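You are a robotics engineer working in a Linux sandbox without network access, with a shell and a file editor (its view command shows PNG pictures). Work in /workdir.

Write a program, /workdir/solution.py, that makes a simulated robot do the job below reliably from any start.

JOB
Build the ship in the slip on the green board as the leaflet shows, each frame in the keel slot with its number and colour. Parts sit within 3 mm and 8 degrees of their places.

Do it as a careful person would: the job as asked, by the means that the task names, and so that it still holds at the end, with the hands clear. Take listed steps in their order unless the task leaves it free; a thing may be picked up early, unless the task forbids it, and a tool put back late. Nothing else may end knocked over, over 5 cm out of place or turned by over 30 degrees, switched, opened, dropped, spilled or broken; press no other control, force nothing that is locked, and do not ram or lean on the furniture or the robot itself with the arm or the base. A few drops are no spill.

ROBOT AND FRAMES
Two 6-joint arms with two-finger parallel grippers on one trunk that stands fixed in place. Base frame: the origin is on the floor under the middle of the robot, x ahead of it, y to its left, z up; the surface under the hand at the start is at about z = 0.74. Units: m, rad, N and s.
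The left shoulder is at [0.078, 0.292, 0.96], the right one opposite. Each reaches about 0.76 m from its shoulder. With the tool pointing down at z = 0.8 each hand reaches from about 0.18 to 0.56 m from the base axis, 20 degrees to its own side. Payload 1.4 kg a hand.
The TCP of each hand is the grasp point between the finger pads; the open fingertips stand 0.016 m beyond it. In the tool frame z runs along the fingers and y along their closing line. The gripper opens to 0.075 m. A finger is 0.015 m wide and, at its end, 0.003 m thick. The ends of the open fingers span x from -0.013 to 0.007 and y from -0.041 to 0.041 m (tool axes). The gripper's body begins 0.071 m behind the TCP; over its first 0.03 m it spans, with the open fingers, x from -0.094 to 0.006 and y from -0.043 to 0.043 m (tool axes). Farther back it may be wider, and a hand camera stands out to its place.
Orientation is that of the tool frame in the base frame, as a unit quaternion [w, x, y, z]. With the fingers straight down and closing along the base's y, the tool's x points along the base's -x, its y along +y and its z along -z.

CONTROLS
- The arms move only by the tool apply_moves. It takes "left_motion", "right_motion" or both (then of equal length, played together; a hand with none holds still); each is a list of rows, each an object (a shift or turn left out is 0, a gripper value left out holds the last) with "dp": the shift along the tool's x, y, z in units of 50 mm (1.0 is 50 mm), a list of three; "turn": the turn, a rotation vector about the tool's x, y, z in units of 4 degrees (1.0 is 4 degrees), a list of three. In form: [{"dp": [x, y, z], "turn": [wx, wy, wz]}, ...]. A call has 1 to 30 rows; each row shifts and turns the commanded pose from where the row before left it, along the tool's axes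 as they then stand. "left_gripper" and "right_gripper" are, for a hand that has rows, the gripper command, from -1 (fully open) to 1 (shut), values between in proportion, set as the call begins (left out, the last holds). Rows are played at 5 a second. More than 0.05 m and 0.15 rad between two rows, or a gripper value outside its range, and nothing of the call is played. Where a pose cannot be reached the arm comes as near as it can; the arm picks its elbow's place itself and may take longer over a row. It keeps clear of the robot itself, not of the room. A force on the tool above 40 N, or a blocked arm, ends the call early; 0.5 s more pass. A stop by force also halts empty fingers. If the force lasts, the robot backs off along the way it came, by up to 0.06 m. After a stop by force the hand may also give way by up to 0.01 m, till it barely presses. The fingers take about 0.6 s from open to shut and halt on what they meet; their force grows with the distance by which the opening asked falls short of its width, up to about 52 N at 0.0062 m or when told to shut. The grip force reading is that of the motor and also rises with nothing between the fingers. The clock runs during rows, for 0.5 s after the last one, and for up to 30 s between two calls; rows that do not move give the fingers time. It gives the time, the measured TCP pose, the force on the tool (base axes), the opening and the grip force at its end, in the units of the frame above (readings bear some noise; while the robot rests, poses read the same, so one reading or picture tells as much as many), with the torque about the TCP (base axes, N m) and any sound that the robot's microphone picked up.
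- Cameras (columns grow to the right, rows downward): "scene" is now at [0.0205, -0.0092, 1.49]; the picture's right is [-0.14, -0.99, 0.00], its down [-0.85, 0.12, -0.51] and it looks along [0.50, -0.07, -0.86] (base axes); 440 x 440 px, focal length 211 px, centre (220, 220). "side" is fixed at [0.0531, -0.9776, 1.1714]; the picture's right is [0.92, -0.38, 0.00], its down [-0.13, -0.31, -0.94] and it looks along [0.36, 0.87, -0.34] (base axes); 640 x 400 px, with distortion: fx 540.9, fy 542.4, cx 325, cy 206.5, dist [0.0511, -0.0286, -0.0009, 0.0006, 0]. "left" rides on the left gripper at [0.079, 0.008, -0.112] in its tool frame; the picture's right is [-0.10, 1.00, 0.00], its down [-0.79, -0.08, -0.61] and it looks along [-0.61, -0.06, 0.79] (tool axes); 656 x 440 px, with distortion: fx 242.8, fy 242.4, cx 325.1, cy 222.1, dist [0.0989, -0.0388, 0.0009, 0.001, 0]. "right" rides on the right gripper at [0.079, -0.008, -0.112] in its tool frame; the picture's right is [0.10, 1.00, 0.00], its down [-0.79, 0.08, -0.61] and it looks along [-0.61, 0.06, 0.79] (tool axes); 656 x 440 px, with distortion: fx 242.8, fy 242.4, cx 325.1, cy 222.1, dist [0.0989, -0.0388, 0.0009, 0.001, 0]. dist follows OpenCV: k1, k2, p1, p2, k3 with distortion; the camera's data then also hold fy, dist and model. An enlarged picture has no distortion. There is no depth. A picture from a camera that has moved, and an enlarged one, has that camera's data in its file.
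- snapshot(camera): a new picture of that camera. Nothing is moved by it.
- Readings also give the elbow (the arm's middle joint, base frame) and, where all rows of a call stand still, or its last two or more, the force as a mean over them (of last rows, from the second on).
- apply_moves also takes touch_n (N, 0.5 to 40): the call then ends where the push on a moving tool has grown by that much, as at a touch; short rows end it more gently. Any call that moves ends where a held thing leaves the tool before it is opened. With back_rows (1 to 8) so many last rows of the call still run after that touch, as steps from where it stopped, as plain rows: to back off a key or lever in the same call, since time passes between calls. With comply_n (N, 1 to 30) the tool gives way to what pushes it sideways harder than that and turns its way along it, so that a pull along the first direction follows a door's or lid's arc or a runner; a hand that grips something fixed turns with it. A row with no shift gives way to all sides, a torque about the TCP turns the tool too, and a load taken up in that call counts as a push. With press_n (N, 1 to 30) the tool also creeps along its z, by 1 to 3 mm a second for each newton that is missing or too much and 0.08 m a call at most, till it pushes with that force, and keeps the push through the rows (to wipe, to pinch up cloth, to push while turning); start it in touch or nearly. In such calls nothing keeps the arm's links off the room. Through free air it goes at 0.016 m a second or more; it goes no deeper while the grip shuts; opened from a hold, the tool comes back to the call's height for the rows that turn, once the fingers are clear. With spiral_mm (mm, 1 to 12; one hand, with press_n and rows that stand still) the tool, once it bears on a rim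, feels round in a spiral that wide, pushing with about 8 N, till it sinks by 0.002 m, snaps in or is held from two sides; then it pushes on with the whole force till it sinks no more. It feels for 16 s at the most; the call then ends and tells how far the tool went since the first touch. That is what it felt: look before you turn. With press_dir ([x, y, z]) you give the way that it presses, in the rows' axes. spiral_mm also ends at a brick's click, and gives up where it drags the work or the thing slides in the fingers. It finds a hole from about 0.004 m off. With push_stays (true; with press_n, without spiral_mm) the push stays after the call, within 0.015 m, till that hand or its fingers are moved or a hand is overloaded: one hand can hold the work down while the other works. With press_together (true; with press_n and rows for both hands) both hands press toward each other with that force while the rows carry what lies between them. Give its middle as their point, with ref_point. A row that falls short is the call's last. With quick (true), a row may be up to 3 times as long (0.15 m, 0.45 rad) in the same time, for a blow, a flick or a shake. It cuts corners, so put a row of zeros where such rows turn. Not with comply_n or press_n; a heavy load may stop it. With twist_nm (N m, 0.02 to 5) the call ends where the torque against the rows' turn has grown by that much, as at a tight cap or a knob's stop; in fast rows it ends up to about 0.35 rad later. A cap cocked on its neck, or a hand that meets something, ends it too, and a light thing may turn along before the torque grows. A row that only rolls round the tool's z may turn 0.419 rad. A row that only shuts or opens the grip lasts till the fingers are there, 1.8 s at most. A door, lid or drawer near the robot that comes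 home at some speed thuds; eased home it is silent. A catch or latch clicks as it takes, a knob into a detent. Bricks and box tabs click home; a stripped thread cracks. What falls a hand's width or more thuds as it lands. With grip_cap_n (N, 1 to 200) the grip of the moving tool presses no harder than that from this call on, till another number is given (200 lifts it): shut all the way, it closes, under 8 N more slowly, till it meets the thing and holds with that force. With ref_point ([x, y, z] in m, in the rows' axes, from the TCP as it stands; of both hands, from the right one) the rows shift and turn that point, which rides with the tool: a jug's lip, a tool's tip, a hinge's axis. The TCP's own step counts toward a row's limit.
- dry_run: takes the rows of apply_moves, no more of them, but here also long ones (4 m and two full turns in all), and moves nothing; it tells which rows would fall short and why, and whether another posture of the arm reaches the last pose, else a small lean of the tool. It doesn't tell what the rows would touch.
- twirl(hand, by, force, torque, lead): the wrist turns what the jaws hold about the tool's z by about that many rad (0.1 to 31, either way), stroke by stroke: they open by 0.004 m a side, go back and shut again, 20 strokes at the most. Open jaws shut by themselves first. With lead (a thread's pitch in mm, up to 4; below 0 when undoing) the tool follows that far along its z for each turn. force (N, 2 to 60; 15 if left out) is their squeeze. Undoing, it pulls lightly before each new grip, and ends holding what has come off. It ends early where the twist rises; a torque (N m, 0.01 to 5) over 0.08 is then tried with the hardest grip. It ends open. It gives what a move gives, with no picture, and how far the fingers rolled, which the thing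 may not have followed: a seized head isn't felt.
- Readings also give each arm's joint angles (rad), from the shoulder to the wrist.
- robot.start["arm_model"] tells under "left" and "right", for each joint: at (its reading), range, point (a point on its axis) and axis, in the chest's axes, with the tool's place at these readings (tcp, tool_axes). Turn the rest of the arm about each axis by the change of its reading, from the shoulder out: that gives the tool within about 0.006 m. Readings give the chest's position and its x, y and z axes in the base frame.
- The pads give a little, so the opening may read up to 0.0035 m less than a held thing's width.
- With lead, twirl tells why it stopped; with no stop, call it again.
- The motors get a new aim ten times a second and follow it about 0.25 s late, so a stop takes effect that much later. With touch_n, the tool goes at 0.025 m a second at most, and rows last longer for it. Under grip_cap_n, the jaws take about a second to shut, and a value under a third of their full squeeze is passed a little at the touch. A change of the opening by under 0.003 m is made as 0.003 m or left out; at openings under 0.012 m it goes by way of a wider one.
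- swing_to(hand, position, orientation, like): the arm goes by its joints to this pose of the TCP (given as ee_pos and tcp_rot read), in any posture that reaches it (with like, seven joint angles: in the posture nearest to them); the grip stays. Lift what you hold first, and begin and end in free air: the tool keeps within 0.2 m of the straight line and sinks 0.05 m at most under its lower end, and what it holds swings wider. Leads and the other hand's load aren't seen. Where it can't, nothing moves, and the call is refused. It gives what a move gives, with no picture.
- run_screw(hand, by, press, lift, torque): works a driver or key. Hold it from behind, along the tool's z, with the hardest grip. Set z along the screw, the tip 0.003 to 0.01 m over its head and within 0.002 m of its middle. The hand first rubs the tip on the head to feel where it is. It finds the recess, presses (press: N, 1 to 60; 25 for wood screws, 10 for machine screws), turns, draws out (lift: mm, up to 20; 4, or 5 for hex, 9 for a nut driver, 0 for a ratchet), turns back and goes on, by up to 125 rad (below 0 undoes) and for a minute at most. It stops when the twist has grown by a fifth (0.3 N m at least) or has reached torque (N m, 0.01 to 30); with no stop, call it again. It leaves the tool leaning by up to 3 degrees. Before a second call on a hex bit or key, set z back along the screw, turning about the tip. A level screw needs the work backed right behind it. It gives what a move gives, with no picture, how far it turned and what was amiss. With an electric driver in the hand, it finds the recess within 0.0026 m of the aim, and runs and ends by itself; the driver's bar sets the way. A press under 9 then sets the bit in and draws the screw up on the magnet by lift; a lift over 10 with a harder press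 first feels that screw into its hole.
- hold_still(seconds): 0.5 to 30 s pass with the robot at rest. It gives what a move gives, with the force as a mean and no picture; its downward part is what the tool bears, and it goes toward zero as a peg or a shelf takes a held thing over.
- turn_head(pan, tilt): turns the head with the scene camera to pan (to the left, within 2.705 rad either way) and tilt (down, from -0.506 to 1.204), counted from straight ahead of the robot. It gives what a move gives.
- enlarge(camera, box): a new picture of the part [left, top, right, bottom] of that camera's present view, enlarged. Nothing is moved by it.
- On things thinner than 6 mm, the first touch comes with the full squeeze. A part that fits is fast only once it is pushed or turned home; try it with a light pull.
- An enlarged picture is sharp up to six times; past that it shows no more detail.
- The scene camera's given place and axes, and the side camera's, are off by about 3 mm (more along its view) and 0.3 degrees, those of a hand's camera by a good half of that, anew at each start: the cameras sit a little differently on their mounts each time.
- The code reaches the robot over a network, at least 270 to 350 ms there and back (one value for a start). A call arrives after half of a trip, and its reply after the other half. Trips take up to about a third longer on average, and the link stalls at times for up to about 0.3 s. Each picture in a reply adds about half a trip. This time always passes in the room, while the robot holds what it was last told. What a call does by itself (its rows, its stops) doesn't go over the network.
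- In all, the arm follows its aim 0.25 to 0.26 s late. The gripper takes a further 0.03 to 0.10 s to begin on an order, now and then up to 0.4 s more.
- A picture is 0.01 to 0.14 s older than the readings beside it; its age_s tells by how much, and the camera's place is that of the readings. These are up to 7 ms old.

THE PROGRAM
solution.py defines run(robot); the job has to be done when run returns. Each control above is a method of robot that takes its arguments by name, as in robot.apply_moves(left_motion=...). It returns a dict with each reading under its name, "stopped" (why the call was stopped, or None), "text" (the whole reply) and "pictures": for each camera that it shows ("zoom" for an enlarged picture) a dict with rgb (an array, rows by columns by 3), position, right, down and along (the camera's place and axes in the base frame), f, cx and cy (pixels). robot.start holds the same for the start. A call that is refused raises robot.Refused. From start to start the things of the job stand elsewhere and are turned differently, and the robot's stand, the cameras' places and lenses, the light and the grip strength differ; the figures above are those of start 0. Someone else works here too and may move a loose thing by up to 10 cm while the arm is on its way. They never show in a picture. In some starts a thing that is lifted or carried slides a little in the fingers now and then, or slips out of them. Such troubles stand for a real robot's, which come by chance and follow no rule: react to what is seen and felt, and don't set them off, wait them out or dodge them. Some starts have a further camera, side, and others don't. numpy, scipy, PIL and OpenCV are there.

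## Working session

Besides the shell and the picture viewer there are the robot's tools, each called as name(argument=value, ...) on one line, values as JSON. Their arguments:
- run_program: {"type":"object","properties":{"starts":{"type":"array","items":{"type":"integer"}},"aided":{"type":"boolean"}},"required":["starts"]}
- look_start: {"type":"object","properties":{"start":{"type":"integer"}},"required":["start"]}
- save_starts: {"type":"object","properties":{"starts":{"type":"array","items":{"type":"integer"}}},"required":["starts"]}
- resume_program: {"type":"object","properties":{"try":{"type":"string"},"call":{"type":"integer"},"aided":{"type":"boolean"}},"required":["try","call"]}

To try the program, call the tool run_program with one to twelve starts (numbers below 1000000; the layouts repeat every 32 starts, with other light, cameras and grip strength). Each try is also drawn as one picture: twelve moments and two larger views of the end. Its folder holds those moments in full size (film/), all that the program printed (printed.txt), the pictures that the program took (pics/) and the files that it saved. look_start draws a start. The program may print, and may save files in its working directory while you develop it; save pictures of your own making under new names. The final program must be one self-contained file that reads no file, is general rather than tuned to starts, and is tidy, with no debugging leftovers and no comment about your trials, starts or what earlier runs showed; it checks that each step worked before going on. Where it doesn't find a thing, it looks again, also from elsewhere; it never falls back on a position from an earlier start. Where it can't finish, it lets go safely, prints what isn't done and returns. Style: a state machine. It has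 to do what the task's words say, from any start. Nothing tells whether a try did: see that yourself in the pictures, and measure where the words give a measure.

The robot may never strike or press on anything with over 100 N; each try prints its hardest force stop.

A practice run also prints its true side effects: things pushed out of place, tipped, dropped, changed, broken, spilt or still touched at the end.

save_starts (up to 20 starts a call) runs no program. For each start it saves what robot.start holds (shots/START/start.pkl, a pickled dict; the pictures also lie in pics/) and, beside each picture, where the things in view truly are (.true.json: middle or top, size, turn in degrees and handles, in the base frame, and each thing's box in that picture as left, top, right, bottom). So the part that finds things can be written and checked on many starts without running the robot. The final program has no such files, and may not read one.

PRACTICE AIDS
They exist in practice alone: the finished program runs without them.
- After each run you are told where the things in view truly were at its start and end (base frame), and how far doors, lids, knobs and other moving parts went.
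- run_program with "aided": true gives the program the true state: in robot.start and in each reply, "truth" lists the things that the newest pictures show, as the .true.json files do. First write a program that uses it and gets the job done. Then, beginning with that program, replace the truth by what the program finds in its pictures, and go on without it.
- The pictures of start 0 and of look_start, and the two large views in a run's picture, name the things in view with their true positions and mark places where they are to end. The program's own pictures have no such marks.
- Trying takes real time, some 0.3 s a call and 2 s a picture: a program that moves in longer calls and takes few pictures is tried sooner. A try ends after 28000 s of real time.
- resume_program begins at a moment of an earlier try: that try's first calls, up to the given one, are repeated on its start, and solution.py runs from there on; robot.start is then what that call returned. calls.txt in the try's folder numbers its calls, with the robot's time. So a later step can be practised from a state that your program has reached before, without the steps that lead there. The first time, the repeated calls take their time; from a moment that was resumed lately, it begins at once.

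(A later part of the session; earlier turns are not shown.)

run_program(starts=[184,130,72,75,78,82,67,69,73,74,76,79])

```text
start 184: the program ran to its end; ended at 1290 s after 518 calls; force stops 0; side effects: none; picture: runs/038_start184/film.png
truly, at the start (base frame, m): plywood keel middle [0.28, -0.046, 0.783], turned -90.0 degrees; number one frame middle [0.32, 0.319, 0.773], turned -90.0 degrees; number two frame middle [0.46, 0.273, 0.773], turned -90.0 degrees; number three frame middle [0.32, 0.227, 0.773], turned -90.0 degrees; number four frame middle [0.46, 0.365, 0.773], turned -90.0 degrees; number five frame middle [0.32, 0.365, 0.773], turned -90.0 degrees; number six frame middle [0.46, 0.227, 0.773], turned -90.0 degrees; number seven frame middle [0.32, 0.273, 0.773], turned -90.0 degrees; number eight frame middle [0.46, 0.319, 0.773], turned -90.0 degrees; number nine frame middle [0.46, 0.181, 0.773], turned -90.0 degrees; aft deck middle [0.552, -0.415, 0.755], turned 150.0 degrees; fore deck middle [0.38, -0.348, 0.755], turned -90.0 degrees; white deckhouse middle [0.231, -0.269, 0.759], turned -173.0 degrees; cargo grating middle [0.279, -0.383, 0.755], turned -147.0 degrees; brass capstan middle [0.49, -0.194, 0.756], turned -32.0 degrees; water cask middle [0.56, 0.118, 0.747], turned -52.0 degrees
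truly, at the end (base frame, m): plywood keel middle [0.42, -0.051, 0.797], turned -90.0 degrees; number one frame middle [0.42, 0.085, 0.803], turned -90.0 degrees; number two frame middle [0.42, 0.055, 0.803], turned -90.0 degrees; number three frame middle [0.42, 0.025, 0.803], turned -90.0 degrees; number four frame middle [0.42, -0.005, 0.803], turned -90.0 degrees; number five frame middle [0.42, -0.035, 0.803], turned -90.0 degrees; number six frame middle [0.42, -0.065, 0.803], turned -90.0 degrees; number seven frame middle [0.42, -0.095, 0.803], turned -90.0 degrees; number eight frame middle [0.42, -0.125, 0.803], turned -90.0 degrees; number nine frame middle [0.42, -0.155, 0.803], turned -90.0 degrees; aft deck middle [0.42, 0.044, 0.831], turned -90.0 degrees; fore deck middle [0.42, -0.112, 0.831], turned -90.0 degrees; white deckhouse middle [0.42, 0.05, 0.839], turned -90.0 degrees; cargo grating middle [0.42, -0.082, 0.835], turned -90.0 degrees; brass capstan middle [0.49, -0.194, 0.756], turned -32.0 degrees; water cask middle [0.349, -0.045, 0.752], turned 153.0 degrees
choose: no grip brings the near cask to its place
choose: no grip brings the near cask to its place
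choose: no grip brings the near cask to its place
choose: no grip brings the near cask to its place
choose: no grip brings the near cask to its place
choose: no grip brings the near cask to its place
choose: no grip brings the near cask to its place
Not done: near cask, capstan, aft mast, fore mast

start 130: the program ran to its end; ended at 1592 s after 666 calls; force stops 0; side effects: none; picture: runs/038_start130/film.png
truly, at the start (base frame, m): plywood keel middle [0.38, -0.096, 0.783], turned -90.0 degrees; number one frame middle [0.42, 0.269, 0.773], turned -90.0 degrees; number two frame middle [0.56, 0.223, 0.773], turned -90.0 degrees; number three frame middle [0.42, 0.177, 0.773], turned -90.0 degrees; number four frame middle [0.56, 0.315, 0.773], turned -90.0 degrees; number five frame middle [0.42, 0.315, 0.773], turned -90.0 degrees; number six frame middle [0.56, 0.177, 0.773], turned -90.0 degrees; number seven frame middle [0.42, 0.223, 0.773], turned -90.0 degrees; number eight frame middle [0.56, 0.269, 0.773], turned -90.0 degrees; number nine frame middle [0.56, 0.131, 0.773], turned -90.0 degrees; aft deck middle [0.612, -0.388, 0.755], turned -88.0 degrees; fore deck middle [0.422, -0.369, 0.755], turned -16.0 degrees; white deckhouse middle [0.429, -0.138, 0.759], turned -124.0 degrees; cargo grating middle [0.429, -0.266, 0.755], turned -62.0 degrees; brass capstan middle [0.398, -0.501, 0.756], turned -179.0 degrees; water cask middle [0.631, -0.152, 0.755], turned 68.0 degrees
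truly, at the end (base frame, m): plywood keel middle [0.52, -0.101, 0.797], turned -90.0 degrees; number one frame middle [0.52, 0.035, 0.803], turned -90.0 degrees; number two frame middle [0.52, 0.005, 0.803], turned -90.0 degrees; number three frame middle [0.52, -0.025, 0.803], turned -90.0 degrees; number four frame middle [0.52, -0.055, 0.803], turned -90.0 degrees; number five frame middle [0.52, -0.085, 0.803], turned -90.0 degrees; number six frame middle [0.52, -0.115, 0.803], turned -90.0 degrees; number seven frame middle [0.52, -0.145, 0.803], turned -90.0 degrees; number eight frame middle [0.52, -0.175, 0.803], turned -90.0 degrees; number nine frame middle [0.52, -0.205, 0.803], turned -90.0 degrees; aft deck middle [0.52, -0.006, 0.831], turned -90.0 degrees; fore deck middle [0.52, -0.161, 0.831], turned -90.0 degrees; white deckhouse middle [0.52, 0.001, 0.839], turned -90.0 degrees; cargo grating middle [0.519, -0.131, 0.835], turned -90.0 degrees; brass capstan middle [0.519, -0.197, 0.836], turned 75.0 degrees; water cask middle [0.545, -0.059, 0.835], turned -6.0 degrees
The ship is built.

start 72: the program ran to its end; ended at 1537 s after 637 calls; force stops 0; side effects: none; picture: runs/038_start72/film.png
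truly, at the start (base frame, m): plywood keel middle [0.28, -0.146, 0.783], turned -90.0 degrees; number one frame middle [0.32, 0.219, 0.773], turned -90.0 degrees; number two frame middle [0.46, 0.173, 0.773], turned -90.0 degrees; number three frame middle [0.32, 0.127, 0.773], turned -90.0 degrees; number four frame middle [0.46, 0.265, 0.773], turned -90.0 degrees; number five frame middle [0.32, 0.265, 0.773], turned -90.0 degrees; number six frame middle [0.46, 0.127, 0.773], turned -90.0 degrees; number seven frame middle [0.32, 0.173, 0.773], turned -90.0 degrees; number eight frame middle [0.46, 0.219, 0.773], turned -90.0 degrees; number nine frame middle [0.46, 0.081, 0.773], turned -90.0 degrees; aft deck middle [0.492, -0.524, 0.755], turned -105.0 degrees; fore deck middle [0.362, -0.477, 0.755], turned 94.0 degrees; white deckhouse middle [0.217, -0.298, 0.759], turned -151.0 degrees; cargo grating middle [0.24, -0.442, 0.755], turned 149.0 degrees; brass capstan middle [0.232, -0.577, 0.751], turned 91.0 degrees; water cask middle [0.558, 0.125, 0.75], turned 121.0 degrees
truly, at the end (base frame, m): plywood keel middle [0.42, -0.152, 0.797], turned -90.0 degrees; number one frame middle [0.42, -0.016, 0.803], turned -90.0 degrees; number two frame middle [0.42, -0.046, 0.803], turned -90.0 degrees; number three frame middle [0.42, -0.076, 0.803], turned -90.0 degrees; number four frame middle [0.42, -0.106, 0.803], turned -90.0 degrees; number five frame middle [0.42, -0.136, 0.803], turned -90.0 degrees; number six frame middle [0.42, -0.166, 0.803], turned -90.0 degrees; number seven frame middle [0.42, -0.196, 0.803], turned -90.0 degrees; number eight frame middle [0.42, -0.226, 0.803], turned -90.0 degrees; number nine frame middle [0.42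, -0.256, 0.803], turned -91.0 degrees; aft deck middle [0.42, -0.057, 0.831], turned -90.0 degrees; fore deck middle [0.42, -0.212, 0.831], turned -90.0 degrees; white deckhouse middle [0.42, -0.05, 0.839], turned -90.0 degrees; cargo grating middle [0.42, -0.182, 0.835], turned 90.0 degrees; brass capstan middle [0.42, -0.249, 0.836], turned 52.0 degrees; water cask middle [0.395, -0.11, 0.835], turned 67.0 degrees
inspect: the aft mast leans by 3.6 mm
The ship is built.

start 75: the program ran to its end; ended at 1226 s after 524 calls; force stops 17, the hardest at 40 N; side effects: none; picture: runs/038_start75/film.png
truly, at the start (base frame, m): plywood keel middle [0.38, -0.096, 0.783], turned -90.0 degrees; number one frame middle [0.42, 0.269, 0.773], turned -90.0 degrees; number two frame middle [0.56, 0.223, 0.773], turned -90.0 degrees; number three frame middle [0.42, 0.177, 0.773], turned -90.0 degrees; number four frame middle [0.56, 0.315, 0.773], turned -90.0 degrees; number five frame middle [0.42, 0.315, 0.773], turned -90.0 degrees; number six frame middle [0.56, 0.177, 0.773], turned -90.0 degrees; number seven frame middle [0.42, 0.223, 0.773], turned -90.0 degrees; number eight frame middle [0.56, 0.269, 0.773], turned -90.0 degrees; number nine frame middle [0.56, 0.131, 0.773], turned -90.0 degrees; aft deck middle [0.617, -0.437, 0.755], turned 64.0 degrees; fore deck middle [0.48, -0.398, 0.755], turned -90.0 degrees; white deckhouse middle [0.337, -0.35, 0.759], turned -136.0 degrees; cargo grating middle [0.39, -0.453, 0.755], turned -15.0 degrees; brass capstan middle [0.301, -0.468, 0.751], turned -106.0 degrees; water cask middle [0.637, -0.07, 0.755], turned 61.0 degrees
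truly, at the end (base frame, m): plywood keel middle [0.52, -0.1, 0.797], turned -90.0 degrees; number one frame middle [0.52, 0.035, 0.803], turned -90.0 degrees; number two frame middle [0.52, 0.005, 0.803], turned -90.0 degrees; number three frame middle [0.52, -0.025, 0.803], turned -90.0 degrees; number four frame middle [0.52, -0.055, 0.803], turned -90.0 degrees; number five frame middle [0.52, -0.085, 0.803], turned -90.0 degrees; number six frame middle [0.52, -0.115, 0.803], turned -90.0 degrees; number seven frame middle [0.52, -0.145, 0.803], turned -90.0 degrees; number eight frame middle [0.52, -0.175, 0.803], turned -90.0 degrees; number nine frame middle [0.52, -0.205, 0.803], turned -90.0 degrees; aft deck middle [0.52, -0.005, 0.831], turned -90.0 degrees; fore deck middle [0.48, -0.398, 0.755], turned -90.0 degrees; white deckhouse middle [0.337, -0.35, 0.759], turned -136.0 degrees; cargo grating middle [0.39, -0.453, 0.755], turned -15.0 degrees; brass capstan middle [0.301, -0.468, 0.751], turned -106.0 degrees; water cask middle [0.637, -0.07, 0.755], turned 61.0 degrees
is now the measured one
recover: the right arm was stopped: stopped in row 14 (right hand): the force on the tool passed its limit at 40 N (the readings are from after the stop); the commanded pose is now the measured one
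recover: the right arm was stopped: stopped in row 16 (right hand): the force on the tool passed its limit at 40 N (the readings are from after the stop); the commanded pose is now the measured one
recover: the right arm was stopped: stopped in row 13 (right hand): the force on the tool passed its limit at 40 N (the readings are from after the stop); the commanded pose is now the measured one
recover: the right arm was stopped: stopped in row 14 (right hand): the force on the tool passed its limit at 40 N (the readings are from after the stop); the commanded pose is now the measured one
recover: the right arm was stopped: stopped in row 14 (right hand): the force on the tool passed its limit at 40 N (the readings are from after the stop); the commanded pose is now the measured one
recover: the right arm was stopped: stopped in row 12 (right hand): the force on the tool passed its limit at 40 N (the readings are from after the stop); the commanded pose is now the measured one
recover: the right arm was stopped: stopped in row 20 (right hand): the force on the tool passed its limit at 40 N (the readings are from after the stop); the commanded pose is now the measured one
recover: the right arm was stopped: stopped in row 10 (right hand): the force on the tool passed its limit at 40 N (the readings are from after the stop); the commanded pose is now the measured one
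recover: the right arm was stopped: stopped in row 7 (right hand): the force on the tool passed its limit at 40 N (the readings are from after the stop); the commanded pose is now the measured one
recover: the right arm was stopped: stopped in row 14 (right hand): the force on the tool passed its limit at 40 N (the readings are from after the stop); the commanded pose is now the measured one
recover: the right arm was stopped: stopped in row 10 (right hand): the force on the tool passed its limit at 40 N (the readings are from after the stop); the commanded pose is now the measured one
recover: the right arm was stopped: stopped in row 15 (right hand): the force on the tool passed its limit at 40 N (the readings are from after the stop); the commanded pose is now the measured one
Not done: aft deck, fore deck, deckhouse, grating, far cask, near cask, capstan, aft mast, fore mast

start 78: the program ran to its end; ended at 1707 s after 717 calls; force stops 0; side effects: none; picture: runs/038_start78/film.png
truly, at the start (base frame, m): plywood keel middle [0.38, 0.004, 0.783], turned -90.0 degrees; number one frame middle [0.42, 0.369, 0.773], turned -90.0 degrees; number two frame middle [0.56, 0.323, 0.773], turned -90.0 degrees; number three frame middle [0.42, 0.277, 0.773], turned -90.0 degrees; number four frame middle [0.56, 0.415, 0.773], turned -90.0 degrees; number five frame middle [0.42, 0.415, 0.773], turned -90.0 degrees; number six frame middle [0.56, 0.277, 0.773], turned -90.0 degrees; number seven frame middle [0.42, 0.323, 0.773], turned -90.0 degrees; number eight frame middle [0.56, 0.369, 0.773], turned -90.0 degrees; number nine frame middle [0.56, 0.231, 0.773], turned -90.0 degrees; aft deck middle [0.598, -0.37, 0.755], turned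 11.0 degrees; fore deck middle [0.371, -0.406, 0.755], turned 148.0 degrees; white deckhouse middle [0.328, -0.005, 0.759], turned 148.0 degrees; cargo grating middle [0.336, -0.118, 0.755], turned 42.0 degrees; brass capstan middle [0.412, -0.037, 0.756], turned -38.0 degrees; water cask middle [0.505, 0.208, 0.755], turned 86.0 degrees
truly, at the end (base frame, m): plywood keel middle [0.52, -0.001, 0.797], turned -90.0 degrees; number one frame middle [0.52, 0.135, 0.803], turned -90.0 degrees; number two frame middle [0.52, 0.105, 0.803], turned -90.0 degrees; number three frame middle [0.52, 0.075, 0.803], turned -90.0 degrees; number four frame middle [0.52, 0.044, 0.803], turned -90.0 degrees; number five frame middle [0.52, 0.014, 0.803], turned -90.0 degrees; number six frame middle [0.52, -0.015, 0.803], turned -90.0 degrees; number seven frame middle [0.52, -0.045, 0.803], turned -90.0 degrees; number eight frame middle [0.52, -0.075, 0.803], turned -90.0 degrees; number nine frame middle [0.52, -0.105, 0.803], turned -90.0 degrees; aft deck middle [0.52, 0.094, 0.831], turned -90.0 degrees; fore deck middle [0.52, -0.062, 0.831], turned -90.0 degrees; white deckhouse middle [0.52, 0.101, 0.839], turned -90.0 degrees; cargo grating middle [0.519, -0.032, 0.835], turned 0.0 degrees; brass capstan middle [0.519, -0.098, 0.836], turned 42.0 degrees; water cask middle [0.545, 0.041, 0.835], turned 138.0 degrees
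The ship is built.

start 82: the program ran to its end; ended at 1832 s after 776 calls; force stops 0; side effects: none; picture: runs/038_start82/film.png
truly, at the start (base frame, m): plywood keel middle [0.38, -0.046, 0.783], turned -90.0 degrees; number one frame middle [0.42, 0.319, 0.773], turned -90.0 degrees; number two frame middle [0.56, 0.273, 0.773], turned -90.0 degrees; number three frame middle [0.42, 0.227, 0.773], turned -90.0 degrees; number four frame middle [0.56, 0.365, 0.773], turned -90.0 degrees; number five frame middle [0.42, 0.365, 0.773], turned -90.0 degrees; number six frame middle [0.56, 0.227, 0.773], turned -90.0 degrees; number seven frame middle [0.42, 0.273, 0.773], turned -90.0 degrees; number eight frame middle [0.56, 0.319, 0.773], turned -90.0 degrees; number nine frame middle [0.56, 0.181, 0.773], turned -90.0 degrees; aft deck middle [0.59, -0.377, 0.755], turned -74.0 degrees; fore deck middle [0.41, -0.418, 0.755], turned -31.0 degrees; white deckhouse middle [0.427, 0.017, 0.759], turned -142.0 degrees; cargo grating middle [0.378, -0.317, 0.755], turned 2.0 degrees; brass capstan middle [0.336, -0.136, 0.756], turned -113.0 degrees; water cask middle [0.627, -0.186, 0.755], turned 162.0 degrees
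truly, at the end (base frame, m): plywood keel middle [0.52, -0.051, 0.797], turned -90.0 degrees; number one frame middle [0.521, 0.085, 0.803], turned -90.0 degrees; number two frame middle [0.521, 0.055, 0.803], turned -90.0 degrees; number three frame middle [0.521, 0.025, 0.803], turned -90.0 degrees; number four frame middle [0.521, -0.005, 0.803], turned -90.0 degrees; number five frame middle [0.521, -0.035, 0.803], turned -90.0 degrees; number six frame middle [0.521, -0.065, 0.803], turned -90.0 degrees; number seven frame middle [0.521, -0.095, 0.803], turned -90.0 degrees; number eight frame middle [0.521, -0.125, 0.803], turned -90.0 degrees; number nine frame middle [0.521, -0.155, 0.803], turned -90.0 degrees; aft deck middle [0.52, 0.045, 0.831], turned -90.0 degrees; fore deck middle [0.521, -0.111, 0.831], turned -90.0 degrees; white deckhouse middle [0.52, 0.052, 0.839], turned 90.0 degrees; cargo grating middle [0.521, -0.081, 0.835], turned -180.0 degrees; brass capstan middle [0.521, -0.147, 0.836], turned -34.0 degrees; water cask middle [0.495, -0.009, 0.835], turned 101.0 degrees
check: the fore mast sits 4.4 mm and 3.1 degrees off
inspect: the aft mast leans by 5.0 mm
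check: the aft mast sits 3.7 mm and 2.7 degrees off
inspect: the fore mast leans by 4.3 mm
inspect: the aft mast leans by 5.1 mm
The ship is built.

start 67: the program ran to its end; ended at 1622 s after 687 calls; force stops 0; side effects: none; picture: runs/038_start67/film.png
truly, at the start (base frame, m): plywood keel middle [0.38, -0.096, 0.783], turned -90.0 degrees; number one frame middle [0.42, 0.269, 0.773], turned -90.0 degrees; number two frame middle [0.56, 0.223, 0.773], turned -90.0 degrees; number three frame middle [0.42, 0.177, 0.773], turned -90.0 degrees; number four frame middle [0.56, 0.315, 0.773], turned -90.0 degrees; number five frame middle [0.42, 0.315, 0.773], turned -90.0 degrees; number six frame middle [0.56, 0.177, 0.773], turned -90.0 degrees; number seven frame middle [0.42, 0.223, 0.773], turned -90.0 degrees; number eight frame middle [0.56, 0.269, 0.773], turned -90.0 degrees; number nine frame middle [0.56, 0.131, 0.773], turned -90.0 degrees; aft deck middle [0.611, -0.4, 0.755], turned 81.0 degrees; fore deck middle [0.48, -0.398, 0.755], turned -90.0 degrees; white deckhouse middle [0.416, -0.23, 0.759], turned 94.0 degrees; cargo grating middle [0.406, -0.406, 0.755], turned 29.0 degrees; brass capstan middle [0.526, -0.505, 0.756], turned 159.0 degrees; water cask middle [0.454, -0.296, 0.755], turned -151.0 degrees
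truly, at the end (base frame, m): plywood keel middle [0.52, -0.101, 0.797], turned -90.0 degrees; number one frame middle [0.52, 0.035, 0.803], turned -91.0 degrees; number two frame middle [0.52, 0.005, 0.803], turned -90.0 degrees; number three frame middle [0.52, -0.025, 0.803], turned -90.0 degrees; number four frame middle [0.52, -0.055, 0.803], turned -90.0 degrees; number five frame middle [0.52, -0.085, 0.803], turned -90.0 degrees; number six frame middle [0.52, -0.115, 0.803], turned -90.0 degrees; number seven frame middle [0.52, -0.145, 0.803], turned -90.0 degrees; number eight frame middle [0.52, -0.175, 0.803], turned -90.0 degrees; number nine frame middle [0.52, -0.205, 0.803], turned -90.0 degrees; aft deck middle [0.521, -0.006, 0.831], turned -90.0 degrees; fore deck middle [0.52, -0.162, 0.831], turned -90.0 degrees; white deckhouse middle [0.52, 0.001, 0.839], turned 90.0 degrees; cargo grating middle [0.521, -0.132, 0.835], turned -90.0 degrees; brass capstan middle [0.521, -0.198, 0.836], turned 153.0 degrees; water cask middle [0.546, -0.06, 0.835], turned -56.0 degrees
The ship is built.

start 69: the program ran to its end; ended at 1616 s after 664 calls; force stops 0; side effects: none; picture: runs/038_start69/film.png
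truly, at the start (base frame, m): plywood keel middle [0.33, -0.146, 0.783], turned -90.0 degrees; number one frame middle [0.37, 0.219, 0.773], turned -90.0 degrees; number two frame middle [0.51, 0.173, 0.773], turned -90.0 degrees; number three frame middle [0.37, 0.127, 0.773], turned -90.0 degrees; number four frame middle [0.51, 0.265, 0.773], turned -90.0 degrees; number five frame middle [0.37, 0.265, 0.773], turned -90.0 degrees; number six frame middle [0.51, 0.127, 0.773], turned -90.0 degrees; number seven frame middle [0.37, 0.173, 0.773], turned -90.0 degrees; number eight frame middle [0.51, 0.219, 0.773], turned -90.0 degrees; number nine frame middle [0.51, 0.081, 0.773], turned -90.0 degrees; aft deck middle [0.596, -0.482, 0.755], turned 51.0 degrees; fore deck middle [0.453, -0.472, 0.755], turned 89.0 degrees; white deckhouse middle [0.284, -0.239, 0.759], turned -32.0 degrees; cargo grating middle [0.277, -0.541, 0.755], turned -154.0 degrees; brass capstan middle [0.428, -0.326, 0.756], turned -176.0 degrees; water cask middle [0.578, 0.069, 0.755], turned -146.0 degrees
truly, at the end (base frame, m): plywood keel middle [0.47, -0.152, 0.797], turned -90.0 degrees; number one frame middle [0.47, -0.016, 0.803], turned -90.0 degrees; number two frame middle [0.47, -0.046, 0.803], turned -90.0 degrees; number three frame middle [0.47, -0.076, 0.803], turned -90.0 degrees; number four frame middle [0.47, -0.106, 0.803], turned -90.0 degrees; number five frame middle [0.47, -0.136, 0.803], turned -90.0 degrees; number six frame middle [0.47, -0.166, 0.803], turned -90.0 degrees; number seven frame middle [0.471, -0.196, 0.803], turned -90.0 degrees; number eight frame middle [0.471, -0.226, 0.803], turned -90.0 degrees; number nine frame middle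 [0.471, -0.256, 0.803], turned -90.0 degrees; aft deck middle [0.47, -0.057, 0.831], turned -90.0 degrees; fore deck middle [0.47, -0.212, 0.831], turned -90.0 degrees; white deckhouse middle [0.471, -0.05, 0.839], turned -90.0 degrees; cargo grating middle [0.471, -0.182, 0.835], turned 0.0 degrees; brass capstan middle [0.471, -0.248, 0.836], turned 33.0 degrees; water cask middle [0.446, -0.11, 0.835], turned -144.0 degrees
The ship is built.

start 73: the program ran to its end; ended at 1549 s after 676 calls; force stops 0; side effects: none; picture: runs/038_start73/film.png
truly, at the start (base frame, m): plywood keel middle [0.28, -0.196, 0.783], turned -90.0 degrees; number one frame middle [0.32, 0.169, 0.773], turned -90.0 degrees; number two frame middle [0.46, 0.123, 0.773], turned -90.0 degrees; number three frame middle [0.32, 0.077, 0.773], turned -90.0 degrees; number four frame middle [0.46, 0.215, 0.773], turned -90.0 degrees; number five frame middle [0.32, 0.215, 0.773], turned -90.0 degrees; number six frame middle [0.46, 0.077, 0.773], turned -90.0 degrees; number seven frame middle [0.32, 0.123, 0.773], turned -90.0 degrees; number eight frame middle [0.46, 0.169, 0.773], turned -90.0 degrees; number nine frame middle [0.46, 0.031, 0.773], turned -90.0 degrees; aft deck middle [0.507, -0.592, 0.755], turned 41.0 degrees; fore deck middle [0.348, -0.561, 0.755], turned 82.0 degrees; white deckhouse middle [0.218, -0.203, 0.759], turned -70.0 degrees; cargo grating middle [0.345, -0.391, 0.755], turned 173.0 degrees; brass capstan middle [0.227, -0.535, 0.756], turned 148.0 degrees; water cask middle [0.25, -0.34, 0.755], turned -69.0 degrees
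truly, at the end (base frame, m): plywood keel middle [0.42, -0.201, 0.797], turned -90.0 degrees; number one frame middle [0.42, -0.065, 0.803], turned -90.0 degrees; number two frame middle [0.42, -0.095, 0.803], turned -90.0 degrees; number three frame middle [0.42, -0.125, 0.803], turned -90.0 degrees; number four frame middle [0.42, -0.155, 0.803], turned -89.0 degrees; number five frame middle [0.42, -0.185, 0.803], turned -90.0 degrees; number six frame middle [0.42, -0.215, 0.803], turned -90.0 degrees; number seven frame middle [0.42, -0.245, 0.803], turned -90.0 degrees; number eight frame middle [0.42, -0.275, 0.803], turned -90.0 degrees; number nine frame middle [0.42, -0.305, 0.803], turned -90.0 degrees; aft deck middle [0.42, -0.106, 0.831], turned -90.0 degrees; fore deck middle [0.421, -0.262, 0.831], turned -90.0 degrees; white deckhouse middle [0.42, -0.099, 0.839], turned 90.0 degrees; cargo grating middle [0.42, -0.232, 0.835], turned -180.0 degrees; brass capstan middle [0.42, -0.298, 0.836], turned -61.0 degrees; water cask middle [0.445, -0.159, 0.835], turned 17.0 degrees
inspect: the aft mast leans by 3.6 mm
The ship is built.

start 74: the program ran to its end; ended at 1491 s after 624 calls; force stops 0; side effects: none; picture: runs/038_start74/film.png
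truly, at the start (base frame, m): plywood keel middle [0.33, 0.004, 0.783], turned -90.0 degrees; number one frame middle [0.37, 0.369, 0.773], turned -90.0 degrees; number two frame middle [0.51, 0.323, 0.773], turned -90.0 degrees; number three frame middle [0.37, 0.277, 0.773], turned -90.0 degrees; number four frame middle [0.51, 0.415, 0.773], turned -90.0 degrees; number five frame middle [0.37, 0.415, 0.773], turned -90.0 degrees; number six frame middle [0.51, 0.277, 0.773], turned -90.0 degrees; number seven frame middle [0.37, 0.323, 0.773], turned -90.0 degrees; number eight frame middle [0.51, 0.369, 0.773], turned -90.0 degrees; number nine frame middle [0.51, 0.231, 0.773], turned -90.0 degrees; aft deck middle [0.613, -0.374, 0.754], turned 124.0 degrees; fore deck middle [0.356, -0.412, 0.755], turned 83.0 degrees; white deckhouse middle [0.267, -0.285, 0.759], turned -28.0 degrees; cargo grating middle [0.46, -0.421, 0.754], turned 69.0 degrees; brass capstan middle [0.604, -0.247, 0.751], turned 144.0 degrees; water cask middle [0.372, 0.039, 0.755], turned -178.0 degrees
truly, at the end (base frame, m): plywood keel middle [0.47, -0.001, 0.797], turned -90.0 degrees; number one frame middle [0.471, 0.134, 0.803], turned -90.0 degrees; number two frame middle [0.471, 0.104, 0.803], turned -90.0 degrees; number three frame middle [0.471, 0.074, 0.803], turned -90.0 degrees; number four frame middle [0.471, 0.045, 0.803], turned -90.0 degrees; number five frame middle [0.471, 0.014, 0.803], turned -90.0 degrees; number six frame middle [0.471, -0.015, 0.803], turned -90.0 degrees; number seven frame middle [0.471, -0.046, 0.803], turned -90.0 degrees; number eight frame middle [0.471, -0.076, 0.803], turned -90.0 degrees; number nine frame middle [0.471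, -0.105, 0.803], turned -90.0 degrees; aft deck middle [0.471, 0.094, 0.831], turned -90.0 degrees; fore deck middle [0.471, -0.062, 0.831], turned -90.0 degrees; white deckhouse middle [0.471, 0.101, 0.839], turned 90.0 degrees; cargo grating middle [0.471, -0.032, 0.835], turned -90.0 degrees; brass capstan middle [0.471, -0.098, 0.836], turned 170.0 degrees; water cask middle [0.496, 0.041, 0.835], turned 45.0 degrees
The ship is built.

start 76: the program ran to its end; ended at 1654 s after 666 calls; force stops 0; side effects: none; picture: runs/038_start76/film.png
truly, at the start (base frame, m): plywood keel middle [0.28, -0.146, 0.783], turned -90.0 degrees; number one frame middle [0.32, 0.219, 0.773], turned -90.0 degrees; number two frame middle [0.46, 0.173, 0.773], turned -90.0 degrees; number three frame middle [0.32, 0.127, 0.773], turned -90.0 degrees; number four frame middle [0.46, 0.265, 0.773], turned -90.0 degrees; number five frame middle [0.32, 0.265, 0.773], turned -90.0 degrees; number six frame middle [0.46, 0.127, 0.773], turned -90.0 degrees; number seven frame middle [0.32, 0.173, 0.773], turned -90.0 degrees; number eight frame middle [0.46, 0.219, 0.773], turned -90.0 degrees; number nine frame middle [0.46, 0.081, 0.773], turned -90.0 degrees; aft deck middle [0.479, -0.471, 0.755], turned 5.0 degrees; fore deck middle [0.315, -0.534, 0.755], turned 88.0 degrees; white deckhouse middle [0.316, -0.374, 0.759], turned 149.0 degrees; cargo grating middle [0.207, -0.31, 0.754], turned 69.0 degrees; brass capstan middle [0.428, -0.578, 0.751], turned -134.0 degrees; water cask middle [0.559, -0.128, 0.75], turned -78.0 degrees
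truly, at the end (base frame, m): plywood keel middle [0.42, -0.152, 0.797], turned -90.0 degrees; number one frame middle [0.42, -0.016, 0.803], turned -90.0 degrees; number two frame middle [0.42, -0.046, 0.803], turned -90.0 degrees; number three frame middle [0.42, -0.076, 0.803], turned -90.0 degrees; number four frame middle [0.42, -0.106, 0.803], turned -90.0 degrees; number five frame middle [0.42, -0.136, 0.803], turned -90.0 degrees; number six frame middle [0.42, -0.166, 0.803], turned -90.0 degrees; number seven frame middle [0.42, -0.196, 0.803], turned -90.0 degrees; number eight frame middle [0.42, -0.226, 0.803], turned -90.0 degrees; number nine frame middle [0.42, -0.256, 0.803], turned -90.0 degrees; aft deck middle [0.42, -0.057, 0.831], turned -90.0 degrees; fore deck middle [0.421, -0.212, 0.831], turned -90.0 degrees; white deckhouse middle [0.42, -0.05, 0.839], turned 90.0 degrees; cargo grating middle [0.42, -0.182, 0.835], turned 90.0 degrees; brass capstan middle [0.421, -0.248, 0.836], turned 8.0 degrees; water cask middle [0.395, -0.11, 0.835], turned 148.0 degrees
The ship is built.

start 79: the program ran to its end; ended at 1648 s after 677 calls; force stops 0; side effects: none; picture: runs/038_start79/film.png
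truly, at the start (base frame, m): plywood keel middle [0.33, -0.096, 0.783], turned -90.0 degrees; number one frame middle [0.37, 0.269, 0.773], turned -90.0 degrees; number two frame middle [0.51, 0.223, 0.773], turned -90.0 degrees; number three frame middle [0.37, 0.177, 0.773], turned -90.0 degrees; number four frame middle [0.51, 0.315, 0.773], turned -90.0 degrees; number five frame middle [0.37, 0.315, 0.773], turned -90.0 degrees; number six frame middle [0.51, 0.177, 0.773], turned -90.0 degrees; number seven frame middle [0.37, 0.223, 0.773], turned -90.0 degrees; number eight frame middle [0.51, 0.269, 0.773], turned -90.0 degrees; number nine frame middle [0.51, 0.131, 0.773], turned -90.0 degrees; aft deck middle [0.581, -0.418, 0.755], turned -45.0 degrees; fore deck middle [0.408, -0.49, 0.755], turned 93.0 degrees; white deckhouse middle [0.329, -0.409, 0.759], turned -103.0 degrees; cargo grating middle [0.256, -0.274, 0.754], turned -18.0 degrees; brass capstan middle [0.283, -0.501, 0.756], turned -52.0 degrees; water cask middle [0.38, 0.005, 0.755], turned 177.0 degrees
truly, at the end (base frame, m): plywood keel middle [0.47, -0.101, 0.797], turned -90.0 degrees; number one frame middle [0.47, 0.034, 0.803], turned -90.0 degrees; number two frame middle [0.47, 0.004, 0.803], turned -90.0 degrees; number three frame middle [0.47, -0.026, 0.803], turned -90.0 degrees; number four frame middle [0.47, -0.055, 0.803], turned -90.0 degrees; number five frame middle [0.47, -0.086, 0.803], turned -90.0 degrees; number six frame middle [0.47, -0.115, 0.803], turned -90.0 degrees; number seven frame middle [0.47, -0.145, 0.803], turned -90.0 degrees; number eight frame middle [0.47, -0.175, 0.803], turned -91.0 degrees; number nine frame middle [0.47,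 -0.205, 0.803], turned -90.0 degrees; aft deck middle [0.47, -0.006, 0.831], turned -90.0 degrees; fore deck middle [0.47, -0.162, 0.831], turned -90.0 degrees; white deckhouse middle [0.47, 0.0, 0.839], turned 90.0 degrees; cargo grating middle [0.47, -0.132, 0.835], turned -180.0 degrees; brass capstan middle [0.47, -0.198, 0.836], turned 97.0 degrees; water cask middle [0.445, -0.06, 0.835], turned 44.0 degrees
The ship is built.
```

```bash
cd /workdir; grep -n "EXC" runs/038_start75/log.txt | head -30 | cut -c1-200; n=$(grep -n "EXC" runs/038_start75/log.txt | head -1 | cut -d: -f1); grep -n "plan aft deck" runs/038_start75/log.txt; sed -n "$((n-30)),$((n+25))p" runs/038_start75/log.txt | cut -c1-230
```

```text
415:   EXC Trouble('the aft deck does not go in')
449:   EXC Trouble('the right camera does not make out the board')
452:   EXC Trouble('the right arm was stopped: stopped in row 14 (right hand): the force on the tool passed its limit at 40 N (the readings are from after the stop); the commanded pose is now the meas
455:   EXC Trouble('the right arm was stopped: stopped in row 12 (right hand): the force on the tool passed its limit at 40 N (the readings are from after the stop); the commanded pose is now the meas
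458:   EXC Trouble('the right arm was stopped: stopped in row 12 (right hand): the force on the tool passed its limit at 40 N (the readings are from after the stop); the commanded pose is now the meas
461:   EXC Trouble('the right arm was stopped: stopped in row 9 (right hand): the force on the tool passed its limit at 40 N (the readings are from after the stop); the commanded pose is now the measu
464:   EXC Trouble('the right arm was stopped: stopped in row 10 (right hand): the force on the tool passed its limit at 40 N (the readings are from after the stop); the commanded pose is now the meas
467:   EXC Trouble('the right arm was stopped: stopped in row 14 (right hand): the force on the tool passed its limit at 40 N (the readings are from after the stop); the commanded pose is now the meas
470:   EXC Trouble('the right arm was stopped: stopped in row 16 (right hand): the force on the tool passed its limit at 40 N (the readings are from after the stop); the commanded pose is now the meas
473:   EXC Trouble('the right arm was stopped: stopped in row 13 (right hand): the force on the tool passed its limit at 40 N (the readings are from after the stop); the commanded pose is now the meas
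476:   EXC Trouble('the right arm was stopped: stopped in row 14 (right hand): the force on the tool passed its limit at 40 N (the readings are from after the stop); the commanded pose is now the meas
479:   EXC Trouble('the right arm was stopped: stopped in row 14 (right hand): the force on the tool passed its limit at 40 N (the readings are from after the stop); the commanded pose is now the meas
482:   EXC Trouble('the right arm was stopped: stopped in row 12 (right hand): the force on the tool passed its limit at 40 N (the readings are from after the stop); the commanded pose is now the meas
485:   EXC Trouble('the right arm was stopped: stopped in row 20 (right hand): the force on the tool passed its limit at 40 N (the readings are from after the stop); the commanded pose is now the meas
488:   EXC Trouble('the right arm was stopped: stopped in row 10 (right hand): the force on the tool passed its limit at 40 N (the readings are from after the stop); the commanded pose is now the meas
491:   EXC Trouble('the right arm was stopped: stopped in row 7 (right hand): the force on the tool passed its limit at 40 N (the readings are from after the stop); the commanded pose is now the measu
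494:   EXC Trouble('the right arm was stopped: stopped in row 14 (right hand): the force on the tool passed its limit at 40 N (the readings are from after the stop); the commanded pose is now the meas
497:   EXC Trouble('the right arm was stopped: stopped in row 10 (right hand): the force on the tool passed its limit at 40 N (the readings are from after the stop); the commanded pose is now the meas
500:   EXC Trouble('the right arm was stopped: stopped in row 15 (right hand): the force on the tool passed its limit at 40 N (the readings are from after the stop); the commanded pose is now the meas
359:   plan aft deck right cost 18.4 spot [  0.  -39.   16.5] lean 28 to board/slip [-115.  -189.7    0. ]
381:   plan aft deck right cost 3.8 spot [  0.  -39.   16.5] lean 14 to keel [ 0.  79.  61.8]
   f177 v1 tool[-0.5 -0.1  0.8][ 0.1 -0.   0.2] st 0.73/240 | cam 0.56/30 [0.1 0.1 0. ][0. 0. 0.] | aft deck 0.81/414 [-0.1  0.  -0.1][ 0. -0. -0.]
   f178 v2 tool[ 1.   1.1 -0.2][-0.3  0.   0. ] st 0.73/286 | cam 0.66/59 [-0.  0.  0.][ 0.  0. -0.] | aft deck 0.83/364 [-0.2  0.7 -0.6][-0.1  0.1  0.1] head 0.61/237
   f179 v2 tool[ 0. -0. -0.][-0. -0.  0.] st 0.73/289 | cam 0.65/60 [0. 0. 0.][ 0.  0. -0.] | aft deck 0.83/368 [-0.2  0.8 -0.6][-0.1  0.1  0.1] head 0.60/234
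[407 t=943 real=1846 cpu=188] carry aft deck
   f180 v3 tool[ 0.2 -0.5 -0. ][-0.1  0.   0.1] st 0.74/1425 | cam 0.34/2 [0. 0. 0.][ 0.  0. -0.] | keel 0.27/23 [ 0.2 -0.3 -0.1][ 0.   0.3 -0. ] | aft deck 0.60/317 [-0.1  0.1 -0.1][-0.   0.1  0. ] head 0.53/248
   f181 v2 tool[-0.   0.1  0. ][ 0. -0.  0.] st 0.77/671 | cam 0.36/2 [ 0.  -0.1  0. ][0. 0. 0.] | keel 0.24/22 [ 0.1 -0.3 -0.1][ 0.   0.4 -0. ] | aft deck 0.62/317 [-0.1  0.  -0.1][-0.  0.  0.] head 0.53/250
[412 t=958 real=1877 cpu=194] line_up aft deck
   f182 v2 tool[0.7 0.7 0.1][-0. -0.  0.] st 0.76/656 | keel 0.24/15 [ 0.1 -0.3 -0.1][ 0.   0.4 -0. ] | aft deck 0.66/346 [ 0.  -0.   0.1][ 0. -0. -0.] head 0.49/245
      gate 12.5 f182 [-1.7 -1.9 10.5][-1.1 -2.1 18.5] r[ 3.8  0.2 -0.3] aim [-0.9 -0.5 -0.9 -0.5] d [-0.   0.3  1.3] F [ 1.2  0.5 -0.1] w 13.7
   f183 v2 tool[-0.3 -0.2 -0.1][ 0.  -0.1 -0. ] st 0.76/638 | keel 0.19/12 [ 0.1 -0.2 -0.1][ 0.   1.4 -0. ] | aft deck 0.66/353 [-0.1 -0.2 -0.3][-0.5 -0.   0.1] head 0.50/247
      gate 12.5 f183 [-2.8 -2.7  9.1][-3.2 -2.9 15.7] r[ 3.2 -0.7  0.1] aim [-0.9 -0.5 -0.9 -0.5] d [0.7 1.5 2.7] F [-2.8 -1.6  0.8] w 13.7
   f184 v2 tool[1.3 1.3 0.2][-0.   0.1  0. ] st 0.75/655 | keel 0.14/15 [ 0.1 -0.2 -0.2][ 0.   0.5 -0. ] | aft deck 0.64/353 [-0.1 -0.2 -0.4][-0.6 -0.   0.1] head 0.52/251
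      gate 12.5 f184 [-0.6 -2.5  9.3][-0.5 -2.7 16.5] r[3.4 1.1 0. ] aim [-0.9 -0.5 -0.9 -0.5] d [-0.3  0.4  2. ] F [2.2 0.7 0. ] w 13.7
   f185 v2 tool[-0.8 -1.4  0.2][-0.  0. -0.] st 0.76/659 | keel 0.17/16 [ 0.  -0.2 -0.1][ 0.   0.5 -0. ] | aft deck 0.66/354 [-0.  -0.2 -0.4][-0.6 -0.   0.1] head 0.49/247
      gate 12.5 f185 [-0.8 -0.4  8.3][-1.1 -0.7 16.3] r[3.8 0.4 0.2] aim [-0.9 -0.5 -0.9 -0.5] d [1.  0.5 2.9] F [1.  0.4 0.5] w 13.7
[424 t=991 real=1945 cpu=201] work_in aft deck
   f186 v2 tool[-0.5 -0.  -0.2][-0.   0.  -0.1] st 0.74/614 | keel 0.12/24 [-0.1 -0.4 -0.2][ 0.   0.8 -0. ] | aft deck 0.75/360 [-0.  -0.2 -0.4][-0.7 -0.1  0.1] head 0.53/234
      gate 3.5 f186 [-1.1  0.1  1.1][-1.5 -0.2  9.9] r[ 4.2 -0.1  0.2] aim [-0.9 -0.5 -0.9 -0.5] d [ 0.  -0.   2.8] F [2.  0.8 0.6] w 13.7
   f187 v2 tool[ 1.6 -0.1 -0.8][ 0.1 -0.2  0.3] st 0.76/651 | cam 0.19/1 [ 0. -0.  0.][ 0.  0. -0.] | keel 0.33/24 [-0.1 -0.3 -0.1][ 0.   2.4 -0. ] | aft deck 0.64/350 [-0.1 -0.2 -0.4][-0.6 -0.   0.1] head 0.53/239
      gate 1.5 f187 [-0.2 -0.1  4.7][-0.3 -0.2  9.5] r[ 2.3 -2.3 -0. ] aim [-0.9 -0.5 -0.9 -0.5] d [-2.3 -1.4 -3.6] F [ 2.4  1.  -0.6] w 13.7
   f188 v2 tool[1.4 2.1 0.4][ 0.2  0.  -0. ] st 0.77/665 | cam 0.19/1 [0. 0. 0.][0. 0. 0.] | keel 0.38/23 [-0.  -0.4 -0.1][ 0.   1.2 -0. ] | aft deck 0.65/350 [-0.1 -0.2 -0.3][-0.5 -0.   0.1] head 0.51/244
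      gate 1.5 f188 [-0.3 -0.2  5.3][-0.3 -0.2  9.4] r[ 1.9 -0.  -0. ] aim [-0.9 -0.5 -0.9 -0.5] d [-2.9 -1.9 -5. ] F [-1.6  0.   0.8] w 13.7
   f189 v2 tool[1.1 0.9 0.7][-0.2  0.1  0. ] st 0.77/674 | keel 0.38/20 [-0.1  0.1 -0.1][ 0.   2.1 -0. ] | aft deck 0.67/347 [-0.1 -0.1 -0.4][-0.6 -0.   0.1] head 0.51/238
      gate 1.5 f189 [-0.3 -0.2  5.4][-0.7 -0.2  9.3] r[ 1.9 -1.2  0.2] aim [-0.8 -0.4 -0.8 -0.4] d [-2.4 -1.4 -5.3] F [6.2 3.2 0.2] w 13.7
   f190 v2 tool[3.6 5.4 2.9][-0.7  0.4  0.1] st 0.74/651 | keel 0.26/27 [ 0.1 -0.4 -0.1][ 0.   0.3 -0. ] | aft deck 0.67/341 [ 0.1 -0.3 -0.2][-0.6 -0.1 -0.1] head 0.48/246
      gate 1.5 f190 [-0.5 -0.4  3.8][-0.5 -0.4  7.2] r[1.6 1.3 0. ] aim [-0.8 -0.4 -0.8 -0.4] d [-5.5 -2.8 -6. ] F [-6.  -2.3 -1. ] w 13.7
   f191 v2 tool[-4.8 -2.5 -0.4][ 1.2 -1.   0.3] st 0.39/593 | cam 0.00/1 [-0.1 -0.1  0. ][ 0.   0.  -0.1] | keel 0.01/10 [-0.1 -0.3 -0.2][ 0.   0.4 -0. ] | aft deck 0.63/362 [-0.1 -0.2 -0.5][-0.7 -0.1  0.1] head 0.19/244
   BEARINGS [6.8 2.5 5.8]
   f192 v3 tool[ 0.2 -0.3  0. ][-0.   0.   0.1] st 0.76/1421 | cam 0.41/3 [0. 0. 0.][ 0.   0.  -0.1] | keel 0.26/7 [ 0.1 -0.2 -0.1][ 0.   0.2 -0. ] | aft deck 0.64/360 [-0.1 -0.2 -0.5][-0.7 -0.   0.1] head 0.53/247
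      gate 1.5 f192 [8.8 2.2 9.7][ 8.4  2.1 13.8] r[ 2.  -1.   0.2] aim [-0.6 -0.3 -0.6 -0.2] d [-1.8  0.6 -3.2] F [-8.9 -5.1 -1.8] w 13.7
   EXC Trouble('the aft deck does not go in')
[443 t=1026 real=2052 cpu=214] recover aft deck
[444 t=1035 real=2060 cpu=214] carry aft deck
   f193 v3 tool[ 0.2 -0.5 -0. ][-0.1  0.   0.1] st 0.42/1380 | cam 0.00/1 [-0.  0.  0.][0. 0. 0.] | keel 0.02/13 [ 0.1 -0.2 -0.1][-0.   0.4 -0. ] | aft deck 0.60/350 [-0.  -0.5 -0.4][-1.1  0.   0.1] head 0.17/248
   f194 v2 tool[ 0.8 -2.4 -0.4][ 0.   0.2 -0.2] st 0.09/630 | cam 0.24/1 [-0.1 -0.   0. ][0. 0. 0.] | keel 0.06/22 [ 0.  -0.2  0.1][ 0.   0.1 -0. ] | aft deck 0.61/344 [ 0.  -0.3 -0.5][-1.  -0.1  0. ] head 0.23/248
   f195 v3 tool[ 0.2 -0.5  0.1][-0.1  0.   0.1] st 0.40/1464 | keel 0.02/12 [ 0.  -0.2  0.1][-0.   0.4 -0. ] | aft deck 0.59/343 [ 0.  -0.3 -0.5][-0.9 -0.1 -0. ] head 0.15/249
[449 t=1036 real=2083 cpu=222] line_up aft deck
   f196 v2 tool[-0.2  1.5 -1.8][-0.6  0.2 -0. ] st 0.77/673 | cam 0.19/1 [ 0.  -0.1  0. ][0.  0.  0.1] | keel 0.16/15 [ 0.1 -0.2 -0.2][ 0.   0.5 -0. ] | aft deck 0.63/351 [-0.   0.2 -0.2][0.1 0.  0. ] head 0.49/253
      gate 12.5 f196 [-3.7 -0.4 12.1][-3.7 -0.7 20.1] r[3.8 0.8 0. ] aim [-0.9 -0.5 -0.9 -0.5] d [ 0.5 -0.2  1.5] F [ 1.4  1.  -0.4] w 13.7
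   f197 v2 tool[0.3 0.1 0.7][-0.   0.1  0.1] st 0.76/668 | keel 0.16/13 [ 0.  -0.2 -0.2][ 0.   0.4 -0. ] | aft deck 0.64/352 [ 0.   0.2 -0.2][ 0.1 -0.  -0. ] head 0.50/249
      gate 12.5 f197 [-2.  -1.2 10.5][-1.7 -1.5 19. ] r[ 4.   0.5 -0.1] aim [-0.9 -0.5 -0.9 -0.5] d [0.7 0.5 0.9] F [7.5 3.6 0.4] w 13.7
   f198 v2 tool[ 0.1 -0.3 -1.1][ 0. -0. -0.] st 0.78/634 | cam 0.23/1 [ 0. -0.  0.][ 0.  0. -0.] | keel 0.10/16 [ 0.1 -0.2 -0.1][ 0.   0.4 -0. ] | aft deck 0.63/339 [ 0.   0.2 -0.2][ 0.1 -0.  -0. ] head 0.52/253
      gate 12.5 f198 [ 0.5 -0.1 16.6][ 0.7 -0.4 25.4] r[ 4.2 -0.1 -0.1] aim [-0.9 -0.5 -0.9 -0.5] d [-0.8 -0.5 -2.2] F [0.9 0.4 0.1] w 13.7
[458 t=1066 real=2129 cpu=228] work_in aft deck
   f199 v2 tool[-0.1 -0.6 -0.6][ 0.1 -0.   0.1] st 0.78/660 | keel 0.18/16 [ 0.  -0.2 -0.1][ 0.   1.1 -0. ] | aft deck 0.64/350 [ 0.   0.2 -0.3][-0.  -0.1 -0.1] head 0.51/251
      gate 3.5 f199 [ 0.2 -0.5  9.3][ 0.5 -0.8 18.4] r[ 4.3 -1.3 -0.2] aim [-0.9 -0.5 -0.9 -0.5] d [-1.3 -0.2 -5.2] F [2.4 1.1 2.3] w 13.7
   f200 v2 tool[-1.  -0.1 -0.5][ 0.2  0.  -0.1] st 0.77/656 | keel 0.17/16 [ 0.1 -0.2 -0.2][ 0.   0.5 -0. ] | aft deck 0.64/354 [ 0.   0.2 -0.3][-0.1  0.  -0. ] head 0.51/252
      gate 3.5 f200 [ 0.1 -0.5  9.3][-0.1 -0.9 18.7] r[ 4.5 -0.1  0.1] aim [-0.9 -0.5 -0.9 -0.5] d [-1.5 -0.  -5.1] F [-6.6 -2.5 -1.3] w 13.7
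   f201 v2 tool[0.5 0.2 0.4][-0.1  0.   0.1] st 0.76/669 | keel 0.14/19 [ 0.  -0.2 -0.1][ 0.  2. -0.] | aft deck 0.65/352 [-0.1  0.  -0.8][-0.8 -0.   0.1] head 0.50/249
      gate 3.5 f201 [-1.8 -0.2  9.2][-2.3 -0.5 17.4] r[ 3.9 -1.8  0.2] aim [-0.9 -0.3 -0.8 -0.1] d [-1.1 -0.5 -6.1] F [2.1 1.2 1.6] w 13.7
   f202 v2 tool[0.8 1.6 0.2][ 0. -0.  0.] st 0.76/663 | keel 0.18/14 [-0.  -0.2 -0.1][ 0.   1.9 -0. ] | aft deck 0.64/356 [-0.  -0.1 -1.1][-1.2 -0.   0. ] head 0.54/251
      gate 3.5 f202 [-0.1 -1.1  9.3][ 0.  -1.4 17.2] r[ 3.8 -0.3 -0.1] aim [-0.2 -0.3  0.1 -0. ] d [-1.5  0.1 -5.9] F [0.3 0.9 2.2] w 13.7
   f203 v2 tool[0.3 0.2 1.3][-0.1 -0.   0. ] st 0.76/617 | keel 0.21/23 [ 0.  -0.2 -0.1][0.  1.7 0. ] | aft deck 0.71/360 [-0.1 -0.2 -1.1][-1.3 -0.1  0.1] head 0.55/245
      gate 3.5 f203 [-0.2  0.2  2.3][ 0.2 -0.1 10.3] r[ 3.8  0.4 -0.2] aim [-0.4  0.1 -0.2  0.4] d [-0.3  0.1  0. ] F [ 7.   3.9 -0.2] w 13.7
   f204 v2 tool[ 1.6 -0.4 -0.9][ 0.1 -0.1  0.1] st 0.75/614 | keel 0.18/20 [-0.  -0.3 -0.1][0.  2.2 0. ] | aft deck 0.69/353 [-0.1 -0.2 -1.2][-1.3  0.1  0.1] head 0.52/238
      gate 1.5 f204 [-0.2 -0.1  2.6][-0.8 -0.1  6.6] r[ 1.9 -0.5  0.2] aim [-0.4  0.1 -0.2  0.4] d [-0.2 -0.9 -1.1] F [ 1.4  1.3 -0.7] w 13.7
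```

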